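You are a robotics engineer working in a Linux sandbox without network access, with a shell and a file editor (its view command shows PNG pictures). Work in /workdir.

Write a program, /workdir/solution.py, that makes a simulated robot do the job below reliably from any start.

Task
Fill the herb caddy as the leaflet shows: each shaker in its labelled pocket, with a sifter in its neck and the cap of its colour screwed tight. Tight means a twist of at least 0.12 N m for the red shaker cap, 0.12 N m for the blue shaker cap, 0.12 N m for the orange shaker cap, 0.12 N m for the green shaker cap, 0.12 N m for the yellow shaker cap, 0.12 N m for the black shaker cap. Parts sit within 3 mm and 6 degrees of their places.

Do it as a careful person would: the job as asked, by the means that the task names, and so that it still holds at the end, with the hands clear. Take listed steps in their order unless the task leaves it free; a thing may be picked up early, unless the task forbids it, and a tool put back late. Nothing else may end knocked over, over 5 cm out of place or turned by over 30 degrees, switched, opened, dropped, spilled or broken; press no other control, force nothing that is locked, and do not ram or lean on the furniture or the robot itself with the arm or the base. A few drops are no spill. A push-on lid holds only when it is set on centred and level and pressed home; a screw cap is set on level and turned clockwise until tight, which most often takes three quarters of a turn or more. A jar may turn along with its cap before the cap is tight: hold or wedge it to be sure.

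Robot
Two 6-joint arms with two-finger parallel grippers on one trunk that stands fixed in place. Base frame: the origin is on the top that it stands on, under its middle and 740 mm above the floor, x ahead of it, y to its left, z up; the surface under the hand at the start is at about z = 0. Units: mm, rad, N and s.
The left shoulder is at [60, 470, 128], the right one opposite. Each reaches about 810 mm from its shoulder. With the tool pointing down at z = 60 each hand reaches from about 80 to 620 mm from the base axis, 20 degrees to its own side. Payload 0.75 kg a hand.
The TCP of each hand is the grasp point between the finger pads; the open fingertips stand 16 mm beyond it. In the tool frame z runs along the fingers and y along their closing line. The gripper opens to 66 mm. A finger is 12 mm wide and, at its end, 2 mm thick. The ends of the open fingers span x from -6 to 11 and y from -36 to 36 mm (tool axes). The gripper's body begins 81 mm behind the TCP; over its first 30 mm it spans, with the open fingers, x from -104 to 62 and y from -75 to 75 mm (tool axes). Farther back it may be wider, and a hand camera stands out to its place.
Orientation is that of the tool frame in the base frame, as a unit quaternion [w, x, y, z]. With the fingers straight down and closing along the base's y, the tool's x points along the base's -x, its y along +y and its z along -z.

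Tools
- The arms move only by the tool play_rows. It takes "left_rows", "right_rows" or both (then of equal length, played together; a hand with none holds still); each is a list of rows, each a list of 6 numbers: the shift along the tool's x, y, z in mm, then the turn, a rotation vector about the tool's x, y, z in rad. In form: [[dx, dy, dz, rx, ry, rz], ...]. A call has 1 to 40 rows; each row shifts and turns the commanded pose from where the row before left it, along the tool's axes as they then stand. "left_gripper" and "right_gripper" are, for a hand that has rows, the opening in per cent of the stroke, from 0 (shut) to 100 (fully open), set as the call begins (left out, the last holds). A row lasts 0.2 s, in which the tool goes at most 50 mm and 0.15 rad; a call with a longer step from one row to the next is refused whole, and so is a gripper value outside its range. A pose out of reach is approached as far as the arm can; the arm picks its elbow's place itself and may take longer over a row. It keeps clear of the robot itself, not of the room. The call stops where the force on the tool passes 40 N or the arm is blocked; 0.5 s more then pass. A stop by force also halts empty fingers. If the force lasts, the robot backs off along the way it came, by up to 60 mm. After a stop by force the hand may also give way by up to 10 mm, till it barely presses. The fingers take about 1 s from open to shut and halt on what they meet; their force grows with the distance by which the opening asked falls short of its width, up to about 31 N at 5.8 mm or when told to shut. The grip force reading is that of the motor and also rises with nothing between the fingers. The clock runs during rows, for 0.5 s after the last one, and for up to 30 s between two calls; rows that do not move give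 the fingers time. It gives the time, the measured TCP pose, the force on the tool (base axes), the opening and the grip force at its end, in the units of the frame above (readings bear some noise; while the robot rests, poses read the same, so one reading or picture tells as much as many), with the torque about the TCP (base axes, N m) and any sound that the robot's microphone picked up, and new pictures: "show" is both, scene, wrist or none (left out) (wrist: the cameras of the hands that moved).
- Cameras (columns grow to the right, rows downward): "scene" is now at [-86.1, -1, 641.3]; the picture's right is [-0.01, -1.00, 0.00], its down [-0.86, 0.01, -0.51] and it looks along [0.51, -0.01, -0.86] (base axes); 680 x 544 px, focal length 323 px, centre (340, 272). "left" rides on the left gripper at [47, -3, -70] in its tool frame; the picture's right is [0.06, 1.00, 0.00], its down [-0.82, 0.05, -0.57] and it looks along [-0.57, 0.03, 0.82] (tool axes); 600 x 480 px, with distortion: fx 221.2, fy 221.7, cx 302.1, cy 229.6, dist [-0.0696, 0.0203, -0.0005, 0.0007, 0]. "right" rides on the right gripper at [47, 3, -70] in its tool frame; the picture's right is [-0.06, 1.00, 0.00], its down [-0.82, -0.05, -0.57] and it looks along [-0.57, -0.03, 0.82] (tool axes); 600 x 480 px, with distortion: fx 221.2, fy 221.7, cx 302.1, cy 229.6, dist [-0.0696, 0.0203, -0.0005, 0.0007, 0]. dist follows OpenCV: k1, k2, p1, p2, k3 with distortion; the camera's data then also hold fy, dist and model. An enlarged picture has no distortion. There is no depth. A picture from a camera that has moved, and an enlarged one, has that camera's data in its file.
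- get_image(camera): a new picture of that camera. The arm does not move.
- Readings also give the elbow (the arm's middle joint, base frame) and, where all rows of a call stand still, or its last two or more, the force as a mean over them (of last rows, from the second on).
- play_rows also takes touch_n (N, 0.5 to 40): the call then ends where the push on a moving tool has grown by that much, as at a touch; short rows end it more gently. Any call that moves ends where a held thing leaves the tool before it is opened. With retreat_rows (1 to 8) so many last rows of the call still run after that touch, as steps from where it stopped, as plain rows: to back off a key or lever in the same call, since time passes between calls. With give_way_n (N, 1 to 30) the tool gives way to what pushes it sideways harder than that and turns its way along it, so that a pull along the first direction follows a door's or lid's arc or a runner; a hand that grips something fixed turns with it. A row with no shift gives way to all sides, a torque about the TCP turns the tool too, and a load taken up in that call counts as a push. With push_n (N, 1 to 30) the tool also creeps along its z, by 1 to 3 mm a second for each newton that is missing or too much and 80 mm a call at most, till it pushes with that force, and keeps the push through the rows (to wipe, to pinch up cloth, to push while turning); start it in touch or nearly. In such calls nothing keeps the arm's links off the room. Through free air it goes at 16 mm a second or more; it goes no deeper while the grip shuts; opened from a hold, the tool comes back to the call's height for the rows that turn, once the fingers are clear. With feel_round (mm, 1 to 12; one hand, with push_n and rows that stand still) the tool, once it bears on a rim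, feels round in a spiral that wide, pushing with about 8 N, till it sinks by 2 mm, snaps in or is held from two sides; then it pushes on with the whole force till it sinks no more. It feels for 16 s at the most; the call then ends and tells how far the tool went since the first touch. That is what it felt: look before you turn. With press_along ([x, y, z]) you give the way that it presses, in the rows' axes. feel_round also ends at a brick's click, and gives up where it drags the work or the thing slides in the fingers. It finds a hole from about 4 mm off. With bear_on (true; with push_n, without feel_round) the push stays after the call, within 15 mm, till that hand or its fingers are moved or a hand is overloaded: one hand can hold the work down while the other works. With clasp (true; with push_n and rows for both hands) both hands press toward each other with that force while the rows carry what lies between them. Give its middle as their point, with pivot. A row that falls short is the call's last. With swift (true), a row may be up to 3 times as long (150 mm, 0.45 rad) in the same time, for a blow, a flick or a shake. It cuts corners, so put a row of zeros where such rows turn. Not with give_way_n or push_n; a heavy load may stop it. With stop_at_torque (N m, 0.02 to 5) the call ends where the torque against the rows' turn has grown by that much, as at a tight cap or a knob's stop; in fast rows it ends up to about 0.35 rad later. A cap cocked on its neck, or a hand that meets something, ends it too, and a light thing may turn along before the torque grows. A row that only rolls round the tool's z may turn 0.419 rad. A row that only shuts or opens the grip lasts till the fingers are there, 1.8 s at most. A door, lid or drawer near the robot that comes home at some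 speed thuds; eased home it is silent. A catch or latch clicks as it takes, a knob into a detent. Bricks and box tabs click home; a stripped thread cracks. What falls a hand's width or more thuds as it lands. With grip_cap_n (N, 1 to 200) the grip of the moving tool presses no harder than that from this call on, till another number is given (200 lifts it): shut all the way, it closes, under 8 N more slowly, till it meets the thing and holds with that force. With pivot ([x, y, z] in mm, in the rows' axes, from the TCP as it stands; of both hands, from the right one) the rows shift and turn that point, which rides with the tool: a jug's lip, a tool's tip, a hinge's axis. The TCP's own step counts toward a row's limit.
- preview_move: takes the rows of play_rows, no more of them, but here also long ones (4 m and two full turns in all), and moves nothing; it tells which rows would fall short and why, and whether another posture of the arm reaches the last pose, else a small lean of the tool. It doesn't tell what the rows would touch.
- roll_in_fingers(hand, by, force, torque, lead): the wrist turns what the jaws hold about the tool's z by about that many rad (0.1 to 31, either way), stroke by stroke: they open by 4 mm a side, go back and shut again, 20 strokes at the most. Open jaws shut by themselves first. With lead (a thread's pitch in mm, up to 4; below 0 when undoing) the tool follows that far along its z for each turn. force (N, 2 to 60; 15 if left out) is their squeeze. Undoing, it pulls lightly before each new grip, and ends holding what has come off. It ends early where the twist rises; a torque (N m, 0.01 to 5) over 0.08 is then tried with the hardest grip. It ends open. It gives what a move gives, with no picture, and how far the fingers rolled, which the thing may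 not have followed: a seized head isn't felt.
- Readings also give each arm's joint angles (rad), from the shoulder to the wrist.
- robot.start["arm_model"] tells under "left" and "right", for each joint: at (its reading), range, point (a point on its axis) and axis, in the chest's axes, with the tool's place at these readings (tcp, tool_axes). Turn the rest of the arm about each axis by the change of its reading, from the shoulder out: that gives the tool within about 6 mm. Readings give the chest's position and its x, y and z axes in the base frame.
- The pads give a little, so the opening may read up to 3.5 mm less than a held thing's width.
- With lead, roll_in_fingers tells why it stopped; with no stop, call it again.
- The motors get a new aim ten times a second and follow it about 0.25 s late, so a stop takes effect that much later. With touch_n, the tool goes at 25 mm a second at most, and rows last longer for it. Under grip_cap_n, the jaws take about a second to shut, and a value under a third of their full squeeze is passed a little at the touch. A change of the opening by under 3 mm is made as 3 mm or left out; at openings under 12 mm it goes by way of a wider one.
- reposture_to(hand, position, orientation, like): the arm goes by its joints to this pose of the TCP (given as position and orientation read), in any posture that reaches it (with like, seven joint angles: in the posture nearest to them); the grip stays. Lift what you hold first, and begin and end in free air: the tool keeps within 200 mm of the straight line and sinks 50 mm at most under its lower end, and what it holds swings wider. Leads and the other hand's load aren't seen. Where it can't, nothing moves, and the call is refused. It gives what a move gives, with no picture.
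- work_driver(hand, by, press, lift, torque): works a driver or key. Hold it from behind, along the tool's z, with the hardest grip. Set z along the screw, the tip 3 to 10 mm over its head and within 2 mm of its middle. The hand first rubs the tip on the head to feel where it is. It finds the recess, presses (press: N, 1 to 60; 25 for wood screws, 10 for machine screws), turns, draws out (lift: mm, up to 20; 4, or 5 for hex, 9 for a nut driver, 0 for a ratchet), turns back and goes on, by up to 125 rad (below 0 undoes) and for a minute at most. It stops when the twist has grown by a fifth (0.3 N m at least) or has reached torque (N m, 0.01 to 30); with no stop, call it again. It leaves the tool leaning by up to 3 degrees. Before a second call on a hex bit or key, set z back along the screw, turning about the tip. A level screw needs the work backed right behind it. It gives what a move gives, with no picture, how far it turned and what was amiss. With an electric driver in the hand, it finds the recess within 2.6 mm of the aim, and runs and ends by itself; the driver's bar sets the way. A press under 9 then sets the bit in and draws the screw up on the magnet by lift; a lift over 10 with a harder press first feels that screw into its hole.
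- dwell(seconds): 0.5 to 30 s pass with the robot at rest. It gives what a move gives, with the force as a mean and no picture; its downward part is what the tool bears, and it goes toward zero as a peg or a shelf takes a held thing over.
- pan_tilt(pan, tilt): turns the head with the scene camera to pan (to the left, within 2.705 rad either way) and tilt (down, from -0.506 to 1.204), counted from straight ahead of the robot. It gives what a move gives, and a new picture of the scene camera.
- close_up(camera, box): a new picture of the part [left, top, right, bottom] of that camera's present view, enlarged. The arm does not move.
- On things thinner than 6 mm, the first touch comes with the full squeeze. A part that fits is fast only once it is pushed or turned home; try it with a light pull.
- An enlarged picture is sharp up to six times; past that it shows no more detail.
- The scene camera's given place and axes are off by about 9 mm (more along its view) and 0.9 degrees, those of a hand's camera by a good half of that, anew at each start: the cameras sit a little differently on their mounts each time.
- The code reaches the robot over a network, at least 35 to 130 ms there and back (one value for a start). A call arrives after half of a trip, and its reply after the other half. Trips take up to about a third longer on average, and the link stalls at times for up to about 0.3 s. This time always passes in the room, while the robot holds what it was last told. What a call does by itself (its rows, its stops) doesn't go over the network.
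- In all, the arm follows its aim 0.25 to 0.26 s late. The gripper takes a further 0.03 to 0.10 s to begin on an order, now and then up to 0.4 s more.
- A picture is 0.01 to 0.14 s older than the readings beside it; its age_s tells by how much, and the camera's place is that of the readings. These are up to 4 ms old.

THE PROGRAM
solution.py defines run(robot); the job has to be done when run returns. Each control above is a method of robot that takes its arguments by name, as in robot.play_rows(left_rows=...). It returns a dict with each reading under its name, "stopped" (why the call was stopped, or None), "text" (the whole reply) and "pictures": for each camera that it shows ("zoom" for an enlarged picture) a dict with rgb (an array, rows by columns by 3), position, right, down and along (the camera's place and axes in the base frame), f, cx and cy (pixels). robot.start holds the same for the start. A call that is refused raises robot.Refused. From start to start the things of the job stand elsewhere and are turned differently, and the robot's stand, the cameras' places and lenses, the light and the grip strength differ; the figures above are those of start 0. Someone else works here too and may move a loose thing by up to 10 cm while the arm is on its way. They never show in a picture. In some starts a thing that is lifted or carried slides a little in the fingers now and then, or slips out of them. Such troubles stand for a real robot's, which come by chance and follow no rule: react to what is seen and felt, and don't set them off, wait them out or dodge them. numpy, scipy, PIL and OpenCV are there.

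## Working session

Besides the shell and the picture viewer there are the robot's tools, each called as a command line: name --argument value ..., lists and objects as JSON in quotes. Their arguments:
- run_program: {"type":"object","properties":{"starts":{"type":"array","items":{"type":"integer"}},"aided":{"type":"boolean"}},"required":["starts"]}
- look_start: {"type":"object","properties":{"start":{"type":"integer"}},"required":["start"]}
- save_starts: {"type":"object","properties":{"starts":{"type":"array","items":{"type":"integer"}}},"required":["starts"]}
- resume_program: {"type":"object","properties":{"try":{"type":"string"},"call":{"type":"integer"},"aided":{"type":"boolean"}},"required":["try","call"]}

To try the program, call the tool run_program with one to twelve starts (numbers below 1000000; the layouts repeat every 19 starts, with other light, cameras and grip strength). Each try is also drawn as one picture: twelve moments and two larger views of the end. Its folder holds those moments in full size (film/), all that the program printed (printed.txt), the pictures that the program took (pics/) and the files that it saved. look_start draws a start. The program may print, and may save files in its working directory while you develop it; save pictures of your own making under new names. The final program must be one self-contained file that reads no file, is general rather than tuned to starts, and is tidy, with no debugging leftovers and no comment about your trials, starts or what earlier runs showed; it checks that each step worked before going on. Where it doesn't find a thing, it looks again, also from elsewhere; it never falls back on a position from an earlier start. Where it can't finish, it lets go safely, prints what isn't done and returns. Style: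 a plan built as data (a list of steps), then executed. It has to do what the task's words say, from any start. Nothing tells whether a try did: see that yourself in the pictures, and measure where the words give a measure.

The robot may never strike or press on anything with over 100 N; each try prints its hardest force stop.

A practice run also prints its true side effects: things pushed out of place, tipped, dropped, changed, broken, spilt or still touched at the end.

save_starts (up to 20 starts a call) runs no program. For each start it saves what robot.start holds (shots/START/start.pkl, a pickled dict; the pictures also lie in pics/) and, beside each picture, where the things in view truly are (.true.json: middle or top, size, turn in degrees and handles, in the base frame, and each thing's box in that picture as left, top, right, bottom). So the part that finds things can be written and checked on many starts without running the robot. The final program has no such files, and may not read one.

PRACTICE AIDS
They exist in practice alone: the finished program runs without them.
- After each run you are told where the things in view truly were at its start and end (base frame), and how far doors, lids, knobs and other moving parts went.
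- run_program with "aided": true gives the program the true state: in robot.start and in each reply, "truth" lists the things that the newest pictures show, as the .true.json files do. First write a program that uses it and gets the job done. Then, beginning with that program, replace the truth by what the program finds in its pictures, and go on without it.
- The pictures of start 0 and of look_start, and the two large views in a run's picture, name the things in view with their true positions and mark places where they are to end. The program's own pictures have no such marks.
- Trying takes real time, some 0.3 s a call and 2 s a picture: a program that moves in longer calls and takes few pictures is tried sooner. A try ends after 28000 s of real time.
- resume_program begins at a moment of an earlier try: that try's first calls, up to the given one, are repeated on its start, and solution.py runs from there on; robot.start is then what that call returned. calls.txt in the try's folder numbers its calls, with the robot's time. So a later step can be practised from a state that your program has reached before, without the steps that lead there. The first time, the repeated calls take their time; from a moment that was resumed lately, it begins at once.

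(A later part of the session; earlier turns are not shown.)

run_program --starts '[700,701,702,703,704,705,706,707,708,709,710,711]'

```text
start 700: the program ran to its end; ended at 1409 s after 1005 calls; force stops 0; side effects: none; picture: runs/084_start700/film.png
truly, at the start (base frame, mm): bamboo herb caddy middle [385.0, 29.0, 17.0], turned -101.0 degrees; garlic shaker middle [452.0, 396.0, 41.0], turned -98.0 degrees; white sifter middle [306.0, 403.0, 11.0], turned -93.0 degrees; oregano shaker middle [448.0, 324.0, 41.0], turned -89.0 degrees; white sifter middle [302.0, 331.0, 11.0], turned -93.0 degrees; salt shaker middle [445.0, 252.0, 41.0], turned -85.0 degrees; white sifter middle [299.0, 260.0, 11.0], turned -93.0 degrees; chilli shaker middle [453.0, -169.0, 41.0], turned -95.0 degrees; white sifter middle [307.0, -169.0, 11.0], turned -90.0 degrees; pepper shaker middle [453.0, -241.0, 41.0], turned -86.0 degrees; white sifter middle [199.0, -240.0, 7.0], turned -3.0 degrees; seasoning shaker middle [453.0, -313.0, 41.0], turned -82.0 degrees; white sifter middle [93.0, -243.0, 7.0], turned 10.0 degrees; red shaker cap middle [379.0, 400.0, 15.0], turned -93.0 degrees; blue shaker cap middle [375.0, 328.0, 15.0], turned -93.0 degrees; orange shaker cap middle [372.0, 256.0, 15.0], turned -93.0 degrees
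truly, at the end (base frame, mm): bamboo herb caddy middle [357.0, 54.0, 17.0], turned -101.0 degrees; garlic shaker middle [340.0, 135.0, 49.0], turned 78.0 degrees; oregano shaker middle [421.0, 119.0, 49.0], turned 79.0 degrees; salt shaker middle [312.0, -14.0, 49.0], turned 169.0 degrees; chilli shaker middle [407.0, 45.0, 49.0], turned -101.0 degrees; pepper shaker middle [327.0, 60.0, 49.0], turned 169.0 degrees; seasoning shaker middle [392.0, -30.0, 49.0], turned 168.0 degrees; red shaker cap middle [407.0, 45.0, 86.0], turned -124.0 degrees; blue shaker cap middle [312.0, -14.0, 86.0], turned -149.0 degrees; orange shaker cap middle [392.0, -30.0, 86.0], turned 171.0 degrees; green shaker cap middle [421.0, 119.0, 86.0], turned -47.0 degrees; yellow shaker cap middle [340.0, 135.0, 86.0], turned -39.0 degrees; black shaker cap middle [327.0, 60.0, 86.0], turned -53.0 degrees; first steel tray middle [374.0, 328.0, 6.0], turned -93.0 degrees; letter r block middle [344.0, 555.0, 13.0], turned -176.0 degrees; letter p block middle [282.0, 583.0, 13.0], turned -98.0 degrees
put a sifter in the yellow shaker: the part has gone from under the hand
The caddy is filled.

start 701: the program ran to its end; ended at 1502 s after 1014 calls; force stops 0; side effects: none; picture: runs/084_start701/film.png
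truly, at the start (base frame, mm): bamboo herb caddy middle [373.0, -39.0, 17.0], turned -88.0 degrees; garlic shaker middle [424.0, 329.0, 41.0], turned -89.0 degrees; white sifter middle [279.0, 315.0, 11.0], turned -84.0 degrees; oregano shaker middle [431.0, 258.0, 41.0], turned -80.0 degrees; white sifter middle [286.0, 243.0, 11.0], turned -84.0 degrees; salt shaker middle [438.0, 186.0, 41.0], turned -76.0 degrees; white sifter middle [293.0, 172.0, 11.0], turned -84.0 degrees; chilli shaker middle [444.0, -228.0, 41.0], turned -95.0 degrees; white sifter middle [298.0, -228.0, 11.0], turned -90.0 degrees; pepper shaker middle [444.0, -300.0, 41.0], turned -86.0 degrees; white sifter middle [221.0, -300.0, 7.0], turned -123.0 degrees; seasoning shaker middle [444.0, -372.0, 41.0], turned -82.0 degrees; white sifter middle [93.0, -280.0, 7.0], turned -75.0 degrees; red shaker cap middle [351.0, 322.0, 15.0], turned -84.0 degrees; blue shaker cap middle [358.0, 251.0, 15.0], turned -84.0 degrees; orange shaker cap middle [365.0, 179.0, 15.0], turned -84.0 degrees
truly, at the end (base frame, mm): bamboo herb caddy middle [347.0, -37.0, 17.0], turned -89.0 degrees; garlic shaker middle [313.0, 38.0, 49.0], turned 91.0 degrees; oregano shaker middle [394.0, 39.0, 49.0], turned 92.0 degrees; salt shaker middle [317.0, -114.0, 49.0], turned 91.0 degrees; chilli shaker middle [397.0, -36.0, 49.0], turned -89.0 degrees; pepper shaker middle [315.0, -38.0, 49.0], turned -89.0 degrees; seasoning shaker middle [399.0, -112.0, 49.0], turned 91.0 degrees; red shaker cap middle [397.0, -36.0, 86.0], turned -91.0 degrees; blue shaker cap middle [317.0, -114.0, 86.0], turned 165.0 degrees; orange shaker cap middle [399.0, -112.0, 86.0], turned -160.0 degrees; green shaker cap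 middle [394.0, 39.0, 86.0], turned -43.0 degrees; yellow shaker cap middle [313.0, 38.0, 86.0], turned -44.0 degrees; black shaker cap middle [315.0, -38.0, 86.0], turned -91.0 degrees; letter r block middle [344.0, 505.0, 13.0], turned -176.0 degrees; letter p block middle [282.0, 533.0, 13.0], turned -98.0 degrees; second steel tray middle [370.0, -300.0, 6.0], turned -90.0 degrees
put a sifter in the black shaker: the part has gone from under the hand
The caddy is filled.

start 702: the program ran to its end; ended at 1433 s after 982 calls; force stops 0; side effects: none; picture: runs/084_start702/film.png
truly, at the start (base frame, mm): bamboo herb caddy middle [291.0, 53.0, 17.0], turned -177.0 degrees; garlic shaker middle [400.0, 363.0, 41.0], turned -95.0 degrees; white sifter middle [254.0, 362.0, 11.0], turned -90.0 degrees; oregano shaker middle [400.0, 291.0, 41.0], turned -86.0 degrees; white sifter middle [254.0, 290.0, 11.0], turned -90.0 degrees; salt shaker middle [400.0, 219.0, 41.0], turned -82.0 degrees; white sifter middle [254.0, 218.0, 11.0], turned -90.0 degrees; chilli shaker middle [394.0, -178.0, 41.0], turned -95.0 degrees; white sifter middle [248.0, -178.0, 11.0], turned -90.0 degrees; pepper shaker middle [394.0, -250.0, 41.0], turned -86.0 degrees; white sifter middle [156.0, -257.0, 7.0], turned -126.0 degrees; seasoning shaker middle [394.0, -322.0, 41.0], turned -82.0 degrees; white sifter middle [217.0, -308.0, 11.0], turned 16.0 degrees; red shaker cap middle [327.0, 362.0, 15.0], turned -90.0 degrees; blue shaker cap middle [327.0, 290.0, 15.0], turned -90.0 degrees; orange shaker cap middle [327.0, 218.0, 15.0], turned -90.0 degrees
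truly, at the end (base frame, mm): bamboo herb caddy middle [287.0, 60.0, 17.0], turned -177.0 degrees; garlic shaker middle [360.0, 95.0, 49.0], turned -88.0 degrees; oregano shaker middle [365.0, 13.0, 49.0], turned 2.0 degrees; salt shaker middle [209.0, 89.0, 49.0], turned -88.0 degrees; chilli shaker middle [289.0, 10.0, 49.0], turned -177.0 degrees; pepper shaker middle [285.0, 93.0, 49.0], turned 93.0 degrees; seasoning shaker middle [213.0, 7.0, 49.0], turned 2.0 degrees; red shaker cap middle [289.0, 10.0, 86.0], turned -139.0 degrees; blue shaker cap middle [209.0, 89.0, 86.0], turned -160.0 degrees; orange shaker cap middle [213.0, 7.0, 86.0], turned -141.0 degrees; green shaker cap middle [365.0, 13.0, 86.0], turned -38.0 degrees; yellow shaker cap middle [360.0, 95.0, 86.0], turned -30.0 degrees; black shaker cap middle [285.0, 93.0, 86.0], turned -37.0 degrees; first steel tray middle [326.0, 290.0, 6.0], turned -90.0 degrees; letter r block middle [294.0, 555.0, 13.0], turned -176.0 degrees; second steel tray middle [320.0, -250.0, 6.0], turned -90.0 degrees
stand the red shaker in its pocket: the part has slipped from the fingers
The caddy is filled.

start 703: the program ran to its end; ended at 1320 s after 917 calls; force stops 0; side effects: none; picture: runs/084_start703/film.png
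truly, at the start (base frame, mm): bamboo herb caddy middle [306.0, 25.0, 17.0], turned 20.0 degrees; garlic shaker middle [407.0, 371.0, 41.0], turned -95.0 degrees; white sifter middle [261.0, 371.0, 11.0], turned -90.0 degrees; oregano shaker middle [407.0, 299.0, 41.0], turned -86.0 degrees; white sifter middle [261.0, 299.0, 11.0], turned -90.0 degrees; salt shaker middle [407.0, 227.0, 41.0], turned -82.0 degrees; white sifter middle [261.0, 227.0, 11.0], turned -90.0 degrees; chilli shaker middle [394.0, -178.0, 41.0], turned -95.0 degrees; white sifter middle [248.0, -178.0, 11.0], turned -90.0 degrees; pepper shaker middle [394.0, -250.0, 41.0], turned -86.0 degrees; white sifter middle [172.0, -294.0, 7.0], turned 154.0 degrees; seasoning shaker middle [394.0, -322.0, 41.0], turned -82.0 degrees; white sifter middle [248.0, -322.0, 11.0], turned -90.0 degrees; red shaker cap middle [334.0, 371.0, 15.0], turned -90.0 degrees; blue shaker cap middle [334.0, 299.0, 15.0], turned -90.0 degrees; orange shaker cap middle [334.0, 227.0, 15.0], turned -90.0 degrees
truly, at the end (base frame, mm): bamboo herb caddy middle [306.0, 25.0, 17.0], turned 19.0 degrees; garlic shaker middle [246.0, -30.0, 49.0], turned -161.0 degrees; oregano shaker middle [218.0, 47.0, 49.0], turned -160.0 degrees; salt shaker middle [389.0, 20.0, 49.0], turned -71.0 degrees; chilli shaker middle [289.0, 72.0, 49.0], turned 19.0 degrees; pepper shaker middle [316.0, -6.0, 49.0], turned -161.0 degrees; white sifter middle [316.0, -6.0, 87.0], turned 109.0 degrees; seasoning shaker middle [362.0, 98.0, 49.0], turned 110.0 degrees; red shaker cap middle [289.0, 72.0, 86.0], turned -174.0 degrees; blue shaker cap middle [389.0, 20.0, 86.0], turned -149.0 degrees; orange shaker cap middle [362.0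, 98.0, 86.0], turned -122.0 degrees; green shaker cap middle [218.0, 47.0, 86.0], turned -55.0 degrees; yellow shaker cap middle [246.0, -30.0, 86.0], turned -72.0 degrees; black shaker cap middle [316.0, -6.0, 86.0], turned -86.0 degrees; first steel tray middle [333.0, 299.0, 6.0], turned -90.0 degrees; letter r block middle [294.0, 555.0, 13.0], turned -176.0 degrees
stand the orange shaker in its pocket: the part has slipped from the fingers
The caddy is filled.

start 704: the program ran to its end; ended at 1560 s after 1053 calls; force stops 0; side effects: none; picture: runs/084_start704/film.png
truly, at the start (base frame, mm): bamboo herb caddy middle [362.0, 15.0, 17.0], turned -90.0 degrees; garlic shaker middle [400.0, 389.0, 41.0], turned -94.0 degrees; white sifter middle [254.0, 387.0, 11.0], turned -89.0 degrees; oregano shaker middle [400.0, 317.0, 41.0], turned -85.0 degrees; white sifter middle [254.0, 315.0, 11.0], turned -89.0 degrees; salt shaker middle [401.0, 245.0, 41.0], turned -81.0 degrees; white sifter middle [255.0, 243.0, 11.0], turned -89.0 degrees; chilli shaker middle [394.0, -178.0, 41.0], turned -95.0 degrees; white sifter middle [248.0, -178.0, 11.0], turned -90.0 degrees; pepper shaker middle [394.0, -250.0, 41.0], turned -86.0 degrees; white sifter middle [263.0, -292.0, 11.0], turned -21.0 degrees; seasoning shaker middle [394.0, -322.0, 41.0], turned -82.0 degrees; white sifter middle [172.0, -279.0, 7.0], turned -27.0 degrees; red shaker cap middle [327.0, 388.0, 15.0], turned -89.0 degrees; blue shaker cap middle [327.0, 316.0, 15.0], turned -89.0 degrees; orange shaker cap middle [328.0, 244.0, 15.0], turned -89.0 degrees
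truly, at the end (base frame, mm): bamboo herb caddy middle [340.0, 31.0, 17.0], turned -90.0 degrees; garlic shaker middle [307.0, 107.0, 49.0], turned 90.0 degrees; oregano shaker middle [389.0, 106.0, 49.0], turned 90.0 degrees; salt shaker middle [309.0, -45.0, 49.0], turned 0.0 degrees; chilli shaker middle [390.0, 31.0, 49.0], turned -90.0 degrees; pepper shaker middle [308.0, 31.0, 49.0], turned -90.0 degrees; seasoning shaker middle [390.0, -45.0, 49.0], turned 90.0 degrees; red shaker cap middle [390.0, 31.0, 86.0], turned -92.0 degrees; blue shaker cap middle [309.0, -45.0, 86.0], turned -134.0 degrees; orange shaker cap middle [390.0, -45.0, 86.0], turned 161.0 degrees; green shaker cap middle [389.0, 106.0, 86.0], turned -170.0 degrees; yellow shaker cap middle [307.0, 107.0, 86.0], turned -56.0 degrees; black shaker cap middle [308.0, 31.0, 86.0], turned -62.0 degrees; first steel tray middle [326.0, 316.0, 6.0], turned -89.0 degrees; letter r block middle [294.0, 555.0, 13.0], turned -176.0 degrees; second steel tray middle [320.0, -250.0, 6.0], turned -90.0 degrees
The caddy is filled.

start 705: the program ran to its end; ended at 1426 s after 988 calls; force stops 0; side effects: none; picture: runs/084_start705/film.png
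truly, at the start (base frame, mm): bamboo herb caddy middle [331.0, -21.0, 17.0], turned 95.0 degrees; garlic shaker middle [394.0, 333.0, 41.0], turned -91.0 degrees; white sifter middle [248.0, 324.0, 11.0], turned -86.0 degrees; oregano shaker middle [398.0, 262.0, 41.0], turned -82.0 degrees; white sifter middle [252.0, 253.0, 11.0], turned -86.0 degrees; salt shaker middle [403.0, 190.0, 41.0], turned -78.0 degrees; white sifter middle [257.0, 181.0, 11.0], turned -86.0 degrees; chilli shaker middle [400.0, -230.0, 41.0], turned -96.0 degrees; white sifter middle [254.0, -229.0, 11.0], turned -91.0 degrees; pepper shaker middle [400.0, -302.0, 41.0], turned -87.0 degrees; white sifter middle [109.0, -336.0, 7.0], turned -40.0 degrees; seasoning shaker middle [399.0, -374.0, 41.0], turned -83.0 degrees; white sifter middle [179.0, -395.0, 7.0], turned -80.0 degrees; red shaker cap middle [321.0, 329.0, 15.0], turned -86.0 degrees; blue shaker cap middle [325.0, 257.0, 15.0], turned -86.0 degrees; orange shaker cap middle [330.0, 185.0, 15.0], turned -86.0 degrees
truly, at the end (base frame, mm): bamboo herb caddy middle [331.0, -21.0, 17.0], turned 95.0 degrees; garlic shaker middle [369.0, -94.0, 49.0], turned 5.0 degrees; white sifter middle [369.0, -94.0, 87.0], turned 118.0 degrees; oregano shaker middle [287.0, -100.0, 49.0], turned 94.0 degrees; salt shaker middle [357.0, 58.0, 49.0], turned 5.0 degrees; chilli shaker middle [280.0, -25.0, 49.0], turned -85.0 degrees; pepper shaker middle [363.0, -18.0, 49.0], turned -85.0 degrees; seasoning shaker middle [274.0, 50.0, 49.0], turned 95.0 degrees; white sifter middle [363.0, -17.0, 87.0], turned -61.0 degrees; red shaker cap middle [280.0, -25.0, 86.0], turned -179.0 degrees; blue shaker cap middle [357.0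, 58.0, 86.0], turned -125.0 degrees; orange shaker cap middle [274.0, 50.0, 86.0], turned -127.0 degrees; green shaker cap middle [287.0, -100.0, 86.0], turned -91.0 degrees; yellow shaker cap middle [369.0, -94.0, 86.0], turned -76.0 degrees; black shaker cap middle [363.0, -18.0, 86.0], turned -90.0 degrees; letter r block middle [294.0, 505.0, 13.0], turned -176.0 degrees
stand the green shaker in its pocket: the part has gone from under the hand
The caddy is filled.

start 706: the program ran to its end; ended at 1385 s after 945 calls; force stops 0; side effects: none; picture: runs/084_start706/film.png
truly, at the start (base frame, mm): bamboo herb caddy middle [358.0, -83.0, 17.0], turned 158.0 degrees; garlic shaker middle [456.0, 301.0, 41.0], turned -95.0 degrees; white sifter middle [310.0, 302.0, 11.0], turned -90.0 degrees; oregano shaker middle [456.0, 229.0, 41.0], turned -86.0 degrees; white sifter middle [310.0, 230.0, 11.0], turned -90.0 degrees; salt shaker middle [455.0, 157.0, 41.0], turned -82.0 degrees; white sifter middle [309.0, 158.0, 11.0], turned -90.0 degrees; chilli shaker middle [456.0, -284.0, 41.0], turned -97.0 degrees; white sifter middle [310.0, -280.0, 11.0], turned -92.0 degrees; pepper shaker middle [454.0, -356.0, 41.0], turned -88.0 degrees; white sifter middle [308.0, -352.0, 11.0], turned -92.0 degrees; seasoning shaker middle [452.0, -428.0, 41.0], turned -84.0 degrees; white sifter middle [210.0, -376.0, 7.0], turned -145.0 degrees; red shaker cap middle [383.0, 302.0, 15.0], turned -90.0 degrees; blue shaker cap middle [383.0, 230.0, 15.0], turned -90.0 degrees; orange shaker cap middle [382.0, 158.0, 15.0], turned -90.0 degrees
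truly, at the end (base frame, mm): bamboo herb caddy middle [359.0, -83.0, 17.0], turned 158.0 degrees; garlic shaker middle [441.0, -81.0, 49.0], turned 158.0 degrees; white sifter middle [442.0, -81.0, 87.0], turned -139.0 degrees; oregano shaker middle [411.0, -158.0, 49.0], turned 159.0 degrees; white sifter middle [370.0, -54.0, 87.0], turned -155.0 degrees; salt shaker middle [300.0, -26.0, 49.0], turned 158.0 degrees; chilli shaker middle [340.0, -129.0, 49.0], turned 158.0 degrees; pepper shaker middle [370.0, -54.0, 49.0], turned 158.0 degrees; seasoning shaker middle [270.0, -101.0, 49.0], turned -23.0 degrees; red shaker cap middle [340.0, -129.0, 86.0], turned -80.0 degrees; blue shaker cap middle [300.0, -26.0, 86.0], turned -158.0 degrees; orange shaker cap middle [270.0, -101.0, 86.0], turned -119.0 degrees; green shaker cap middle [411.0, -158.0, 86.0], turned -104.0 degrees; yellow shaker cap middle [441.0, -81.0, 86.0], turned -86.0 degrees; black shaker cap middle [370.0, -54.0, 86.0], turned -46.0 degrees; letter r block middle [344.0, 455.0, 13.0], turned -176.0 degrees
The caddy is filled.

start 707: the program ran to its end; ended at 1484 s after 980 calls; force stops 0; side effects: none; picture: runs/084_start707/film.png
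truly, at the start (base frame, mm): bamboo herb caddy middle [327.0, 12.0, 17.0], turned -92.0 degrees; garlic shaker middle [379.0, 395.0, 41.0], turned -89.0 degrees; white sifter middle [234.0, 379.0, 11.0], turned -84.0 degrees; oregano shaker middle [387.0, 323.0, 41.0], turned -80.0 degrees; white sifter middle [242.0, 307.0, 11.0], turned -84.0 degrees; salt shaker middle [395.0, 252.0, 41.0], turned -76.0 degrees; white sifter middle [250.0, 236.0, 11.0], turned -84.0 degrees; chilli shaker middle [402.0, -183.0, 41.0], turned -95.0 degrees; white sifter middle [256.0, -183.0, 11.0], turned -90.0 degrees; pepper shaker middle [402.0, -255.0, 41.0], turned -86.0 degrees; white sifter middle [243.0, -354.0, 11.0], turned 24.0 degrees; seasoning shaker middle [401.0, -327.0, 41.0], turned -82.0 degrees; white sifter middle [89.0, -263.0, 7.0], turned 50.0 degrees; red shaker cap middle [307.0, 387.0, 15.0], turned -84.0 degrees; blue shaker cap middle [315.0, 315.0, 15.0], turned -84.0 degrees; orange shaker cap middle [323.0, 244.0, 15.0], turned -84.0 degrees
truly, at the end (base frame, mm): bamboo herb caddy middle [327.0, 12.0, 17.0], turned -93.0 degrees; garlic shaker middle [298.0, 89.0, 49.0], turned -3.0 degrees; oregano shaker middle [380.0, 85.0, 49.0], turned 87.0 degrees; salt shaker middle [291.0, -63.0, 49.0], turned -4.0 degrees; chilli shaker middle [376.0, 10.0, 49.0], turned -93.0 degrees; pepper shaker middle [295.0, 13.0, 49.0], turned -93.0 degrees; seasoning shaker middle [374.0, -67.0, 49.0], turned 177.0 degrees; red shaker cap middle [376.0, 10.0, 86.0], turned -123.0 degrees; blue shaker cap middle [291.0, -63.0, 86.0], turned 124.0 degrees; orange shaker cap middle [374.0, -67.0, 86.0], turned -150.0 degrees; green shaker cap middle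 [380.0, 85.0, 86.0], turned 95.0 degrees; yellow shaker cap middle [298.0, 89.0, 86.0], turned 17.0 degrees; black shaker cap middle [295.0, 13.0, 86.0], turned -93.0 degrees; first steel tray middle [314.0, 315.0, 6.0], turned -84.0 degrees; letter r block middle [294.0, 555.0, 13.0], turned -176.0 degrees; second steel tray middle [328.0, -255.0, 6.0], turned -90.0 degrees
stand the blue shaker in its pocket: the shaker does not sit in its place
The caddy is filled.

start 708: the program ran to its end; ended at 1527 s after 1048 calls; force stops 0; side effects: none; picture: runs/084_start708/film.png
truly, at the start (base frame, mm): bamboo herb caddy middle [301.0, 33.0, 17.0], turned -64.0 degrees; garlic shaker middle [394.0, 394.0, 41.0], turned -94.0 degrees; white sifter middle [248.0, 391.0, 11.0], turned -89.0 degrees; oregano shaker middle [396.0, 322.0, 41.0], turned -85.0 degrees; white sifter middle [250.0, 319.0, 11.0], turned -89.0 degrees; salt shaker middle [397.0, 250.0, 41.0], turned -81.0 degrees; white sifter middle [251.0, 247.0, 11.0], turned -89.0 degrees; chilli shaker middle [394.0, -178.0, 41.0], turned -95.0 degrees; white sifter middle [248.0, -178.0, 11.0], turned -90.0 degrees; pepper shaker middle [394.0, -250.0, 41.0], turned -86.0 degrees; white sifter middle [180.0, -339.0, 9.0], turned -90.0 degrees; seasoning shaker middle [394.0, -322.0, 41.0], turned -82.0 degrees; white sifter middle [254.0, -285.0, 11.0], turned 100.0 degrees; red shaker cap middle [321.0, 392.0, 15.0], turned -89.0 degrees; blue shaker cap middle [323.0, 320.0, 15.0], turned -89.0 degrees; orange shaker cap middle [324.0, 248.0, 15.0], turned -89.0 degrees
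truly, at the end (base frame, mm): bamboo herb caddy middle [294.0, 25.0, 17.0], turned -63.0 degrees; garlic shaker middle [231.0, 79.0, 49.0], turned -153.0 degrees; oregano shaker middle [304.0, 116.0, 49.0], turned -63.0 degrees; salt shaker middle [300.0, -57.0, 49.0], turned -63.0 degrees; chilli shaker middle [338.0, 47.0, 49.0], turned -63.0 degrees; pepper shaker middle [266.0, 10.0, 49.0], turned 27.0 degrees; seasoning shaker middle [388.0, -8.0, 71.0], turned -163.0 degrees; red shaker cap middle [338.0, 47.0, 86.0], turned 166.0 degrees; blue shaker cap middle [300.0, -57.0, 86.0], turned -133.0 degrees; orange shaker cap middle [388.0, -8.0, 108.0], turned 127.0 degrees; green shaker cap middle [304.0, 116.0, 86.0], turned -64.0 degrees; yellow shaker cap middle [231.0, 79.0, 86.0], turned -64.0 degrees; black shaker cap middle [266.0, 10.0, 86.0], turned -73.0 degrees; first steel tray middle [322.0, 320.0, 6.0], turned -89.0 degrees; letter r block middle [294.0, 555.0, 13.0], turned -176.0 degrees; second steel tray middle [319.0, -251.0, 6.0], turned -89.0 degrees
stand the blue shaker in its pocket: the shaker does not sit in its place
screw the orange cap tight: the cap does not sit in its place
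The caddy is filled.

start 709: the program ran to its end; ended at 1417 s after 999 calls; force stops 0; side effects: none; picture: runs/084_start709/film.png
truly, at the start (base frame, mm): bamboo herb caddy middle [352.0, -29.0, 17.0], turned 178.0 degrees; garlic shaker middle [431.0, 326.0, 41.0], turned -92.0 degrees; white sifter middle [285.0, 317.0, 11.0], turned -87.0 degrees; oregano shaker middle [435.0, 254.0, 41.0], turned -83.0 degrees; white sifter middle [289.0, 245.0, 11.0], turned -87.0 degrees; salt shaker middle [439.0, 182.0, 41.0], turned -79.0 degrees; white sifter middle [294.0, 173.0, 11.0], turned -87.0 degrees; chilli shaker middle [449.0, -226.0, 41.0], turned -93.0 degrees; white sifter middle [303.0, -231.0, 11.0], turned -88.0 degrees; pepper shaker middle [452.0, -298.0, 41.0], turned -84.0 degrees; white sifter middle [306.0, -303.0, 11.0], turned -88.0 degrees; seasoning shaker middle [454.0, -370.0, 41.0], turned -80.0 degrees; white sifter middle [288.0, -362.0, 11.0], turned 40.0 degrees; red shaker cap middle [358.0, 321.0, 15.0], turned -87.0 degrees; blue shaker cap middle [362.0, 250.0, 15.0], turned -87.0 degrees; orange shaker cap middle [366.0, 178.0, 15.0], turned -87.0 degrees
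truly, at the end (base frame, mm): bamboo herb caddy middle [332.0, -62.0, 17.0], turned 178.0 degrees; garlic shaker middle [410.0, -32.0, 49.0], turned 178.0 degrees; white sifter middle [410.0, -32.0, 87.0], turned -180.0 degrees; oregano shaker middle [406.0, -115.0, 49.0], turned 179.0 degrees; white sifter middle [334.0, -30.0, 87.0], turned -166.0 degrees; salt shaker middle [257.0, -28.0, 49.0], turned 178.0 degrees; chilli shaker middle [330.0, -112.0, 49.0], turned 178.0 degrees; pepper shaker middle [334.0, -29.0, 49.0], turned -92.0 degrees; seasoning shaker middle [255.0, -110.0, 49.0], turned -3.0 degrees; red shaker cap middle [330.0, -112.0, 86.0], turned -171.0 degrees; blue shaker cap middle [257.0, -28.0, 86.0], turned -171.0 degrees; orange shaker cap middle [255.0, -110.0, 86.0], turned -154.0 degrees; green shaker cap middle [406.0, -115.0, 86.0], turned -88.0 degrees; yellow shaker cap middle [410.0, -32.0, 86.0], turned -93.0 degrees; black shaker cap middle [334.0, -29.0, 86.0], turned -84.0 degrees; letter r block middle [344.0, 505.0, 13.0], turned -176.0 degrees
stand the orange shaker in its pocket: the part has slipped from the fingers
stand the yellow shaker in its pocket: the part has slipped from the fingers
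The caddy is filled.

start 710: the program ran to its end; ended at 1327 s after 930 calls; force stops 0; side effects: none; picture: runs/084_start710/film.png
truly, at the start (base frame, mm): bamboo herb caddy middle [303.0, 30.0, 17.0], turned 170.0 degrees; garlic shaker middle [387.0, 385.0, 41.0], turned -90.0 degrees; white sifter middle [241.0, 373.0, 11.0], turned -85.0 degrees; oregano shaker middle [393.0, 313.0, 41.0], turned -81.0 degrees; white sifter middle [247.0, 301.0, 11.0], turned -85.0 degrees; salt shaker middle [399.0, 241.0, 41.0], turned -77.0 degrees; white sifter middle [253.0, 229.0, 11.0], turned -85.0 degrees; chilli shaker middle [394.0, -178.0, 41.0], turned -95.0 degrees; white sifter middle [248.0, -178.0, 11.0], turned -90.0 degrees; pepper shaker middle [394.0, -250.0, 41.0], turned -86.0 degrees; white sifter middle [175.0, -257.0, 7.0], turned 8.0 degrees; seasoning shaker middle [394.0, -322.0, 41.0], turned -82.0 degrees; white sifter middle [221.0, -324.0, 11.0], turned -134.0 degrees; red shaker cap middle [314.0, 379.0, 15.0], turned -85.0 degrees; blue shaker cap middle [320.0, 307.0, 15.0], turned -85.0 degrees; orange shaker cap middle [326.0, 235.0, 15.0], turned -85.0 degrees
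truly, at the end (base frame, mm): bamboo herb caddy middle [303.0, 30.0, 17.0], turned 170.0 degrees; garlic shaker middle [383.0, 49.0, 49.0], turned -100.0 degrees; oregano shaker middle [370.0, -32.0, 49.0], turned 170.0 degrees; salt shaker middle [233.0, 74.0, 49.0], turned 80.0 degrees; chilli shaker middle [294.0, -20.0, 49.0], turned 170.0 degrees; pepper shaker middle [309.0, 62.0, 49.0], turned -11.0 degrees; seasoning shaker middle [219.0, -6.0, 49.0], turned -10.0 degrees; red shaker cap middle [294.0, -20.0, 86.0], turned -131.0 degrees; blue shaker cap middle [233.0, 74.0, 86.0], turned -164.0 degrees; orange shaker cap middle [219.0, -6.0, 86.0], turned -137.0 degrees; green shaker cap middle [370.0, -32.0, 86.0], turned -94.0 degrees; yellow shaker cap middle [383.0, 49.0, 86.0], turned -31.0 degrees; black shaker cap middle [309.0, 62.0, 86.0], turned -66.0 degrees; first steel tray middle [319.0, 307.0, 6.0], turned -85.0 degrees; letter r block middle [294.0, 555.0, 13.0], turned -176.0 degrees; second steel tray middle [320.0, -250.0, 6.0], turned -90.0 degrees
screw the black cap tight: the part has gone from under the hand
The caddy is filled.

start 711: the program ran to its end; ended at 1388 s after 961 calls; force stops 0; side effects: none; picture: runs/084_start711/film.png
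truly, at the start (base frame, mm): bamboo herb caddy middle [294.0, 54.0, 17.0], turned 86.0 degrees; garlic shaker middle [388.0, 394.0, 41.0], turned -94.0 degrees; white sifter middle [242.0, 392.0, 11.0], turned -89.0 degrees; oregano shaker middle [390.0, 322.0, 41.0], turned -85.0 degrees; white sifter middle [244.0, 320.0, 11.0], turned -89.0 degrees; salt shaker middle [391.0, 250.0, 41.0], turned -81.0 degrees; white sifter middle [245.0, 248.0, 11.0], turned -89.0 degrees; chilli shaker middle [394.0, -178.0, 41.0], turned -95.0 degrees; white sifter middle [248.0, -178.0, 11.0], turned -90.0 degrees; pepper shaker middle [394.0, -250.0, 41.0], turned -86.0 degrees; white sifter middle [163.0, -232.0, 7.0], turned -20.0 degrees; seasoning shaker middle [394.0, -322.0, 41.0], turned -82.0 degrees; white sifter middle [93.0, -306.0, 7.0], turned -126.0 degrees; red shaker cap middle [315.0, 393.0, 15.0], turned -89.0 degrees; blue shaker cap middle [317.0, 321.0, 15.0], turned -89.0 degrees; orange shaker cap middle [318.0, 249.0, 15.0], turned -89.0 degrees
truly, at the end (base frame, mm): bamboo herb caddy middle [294.0, 54.0, 17.0], turned 86.0 degrees; garlic shaker middle [321.0, -25.0, 49.0], turned 176.0 degrees; oregano shaker middle [239.0, -19.0, 49.0], turned -94.0 degrees; salt shaker middle [331.0, 128.0, 49.0], turned -94.0 degrees; chilli shaker middle [244.0, 57.0, 49.0], turned -94.0 degrees; pepper shaker middle [325.0, 51.0, 49.0], turned -94.0 degrees; seasoning shaker middle [249.0, 133.0, 49.0], turned 86.0 degrees; white sifter middle [321.0, -25.0, 87.0], turned 106.0 degrees; red shaker cap middle [244.0, 57.0, 86.0], turned -104.0 degrees; blue shaker cap middle [331.0, 128.0, 86.0], turned -126.0 degrees; orange shaker cap middle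 [249.0, 133.0, 86.0], turned -144.0 degrees; green shaker cap middle [239.0, -19.0, 86.0], turned -97.0 degrees; yellow shaker cap middle [321.0, -25.0, 86.0], turned -75.0 degrees; black shaker cap middle [325.0, 51.0, 86.0], turned 34.0 degrees; first steel tray middle [316.0, 321.0, 6.0], turned -89.0 degrees; letter r block middle [294.0, 555.0, 13.0], turned -176.0 degrees
stand the orange shaker in its pocket: the part is not where it was
The caddy is filled.
```

```bash
cd /workdir && ls runs/084_start708 && cat runs/084_start708/printed.txt && wc -l runs/084_start708/calls.txt && ls runs/084_start708/pics | wc -l && wc -l src/*.py
```

```text
calls.txt
film
film.png
pics
printed.txt
solution.py
stand the blue shaker in its pocket: the shaker does not sit in its place
screw the orange cap tight: the cap does not sit in its place
The caddy is filled.
1048 runs/084_start708/calls.txt
472
   148 src/p1_geometry.py
   655 src/p2_vision.py
   393 src/p3_arm.py
   357 src/p4_bench.py
   372 src/p5_work.py
   340 src/p6_job.py
  2265 total
```

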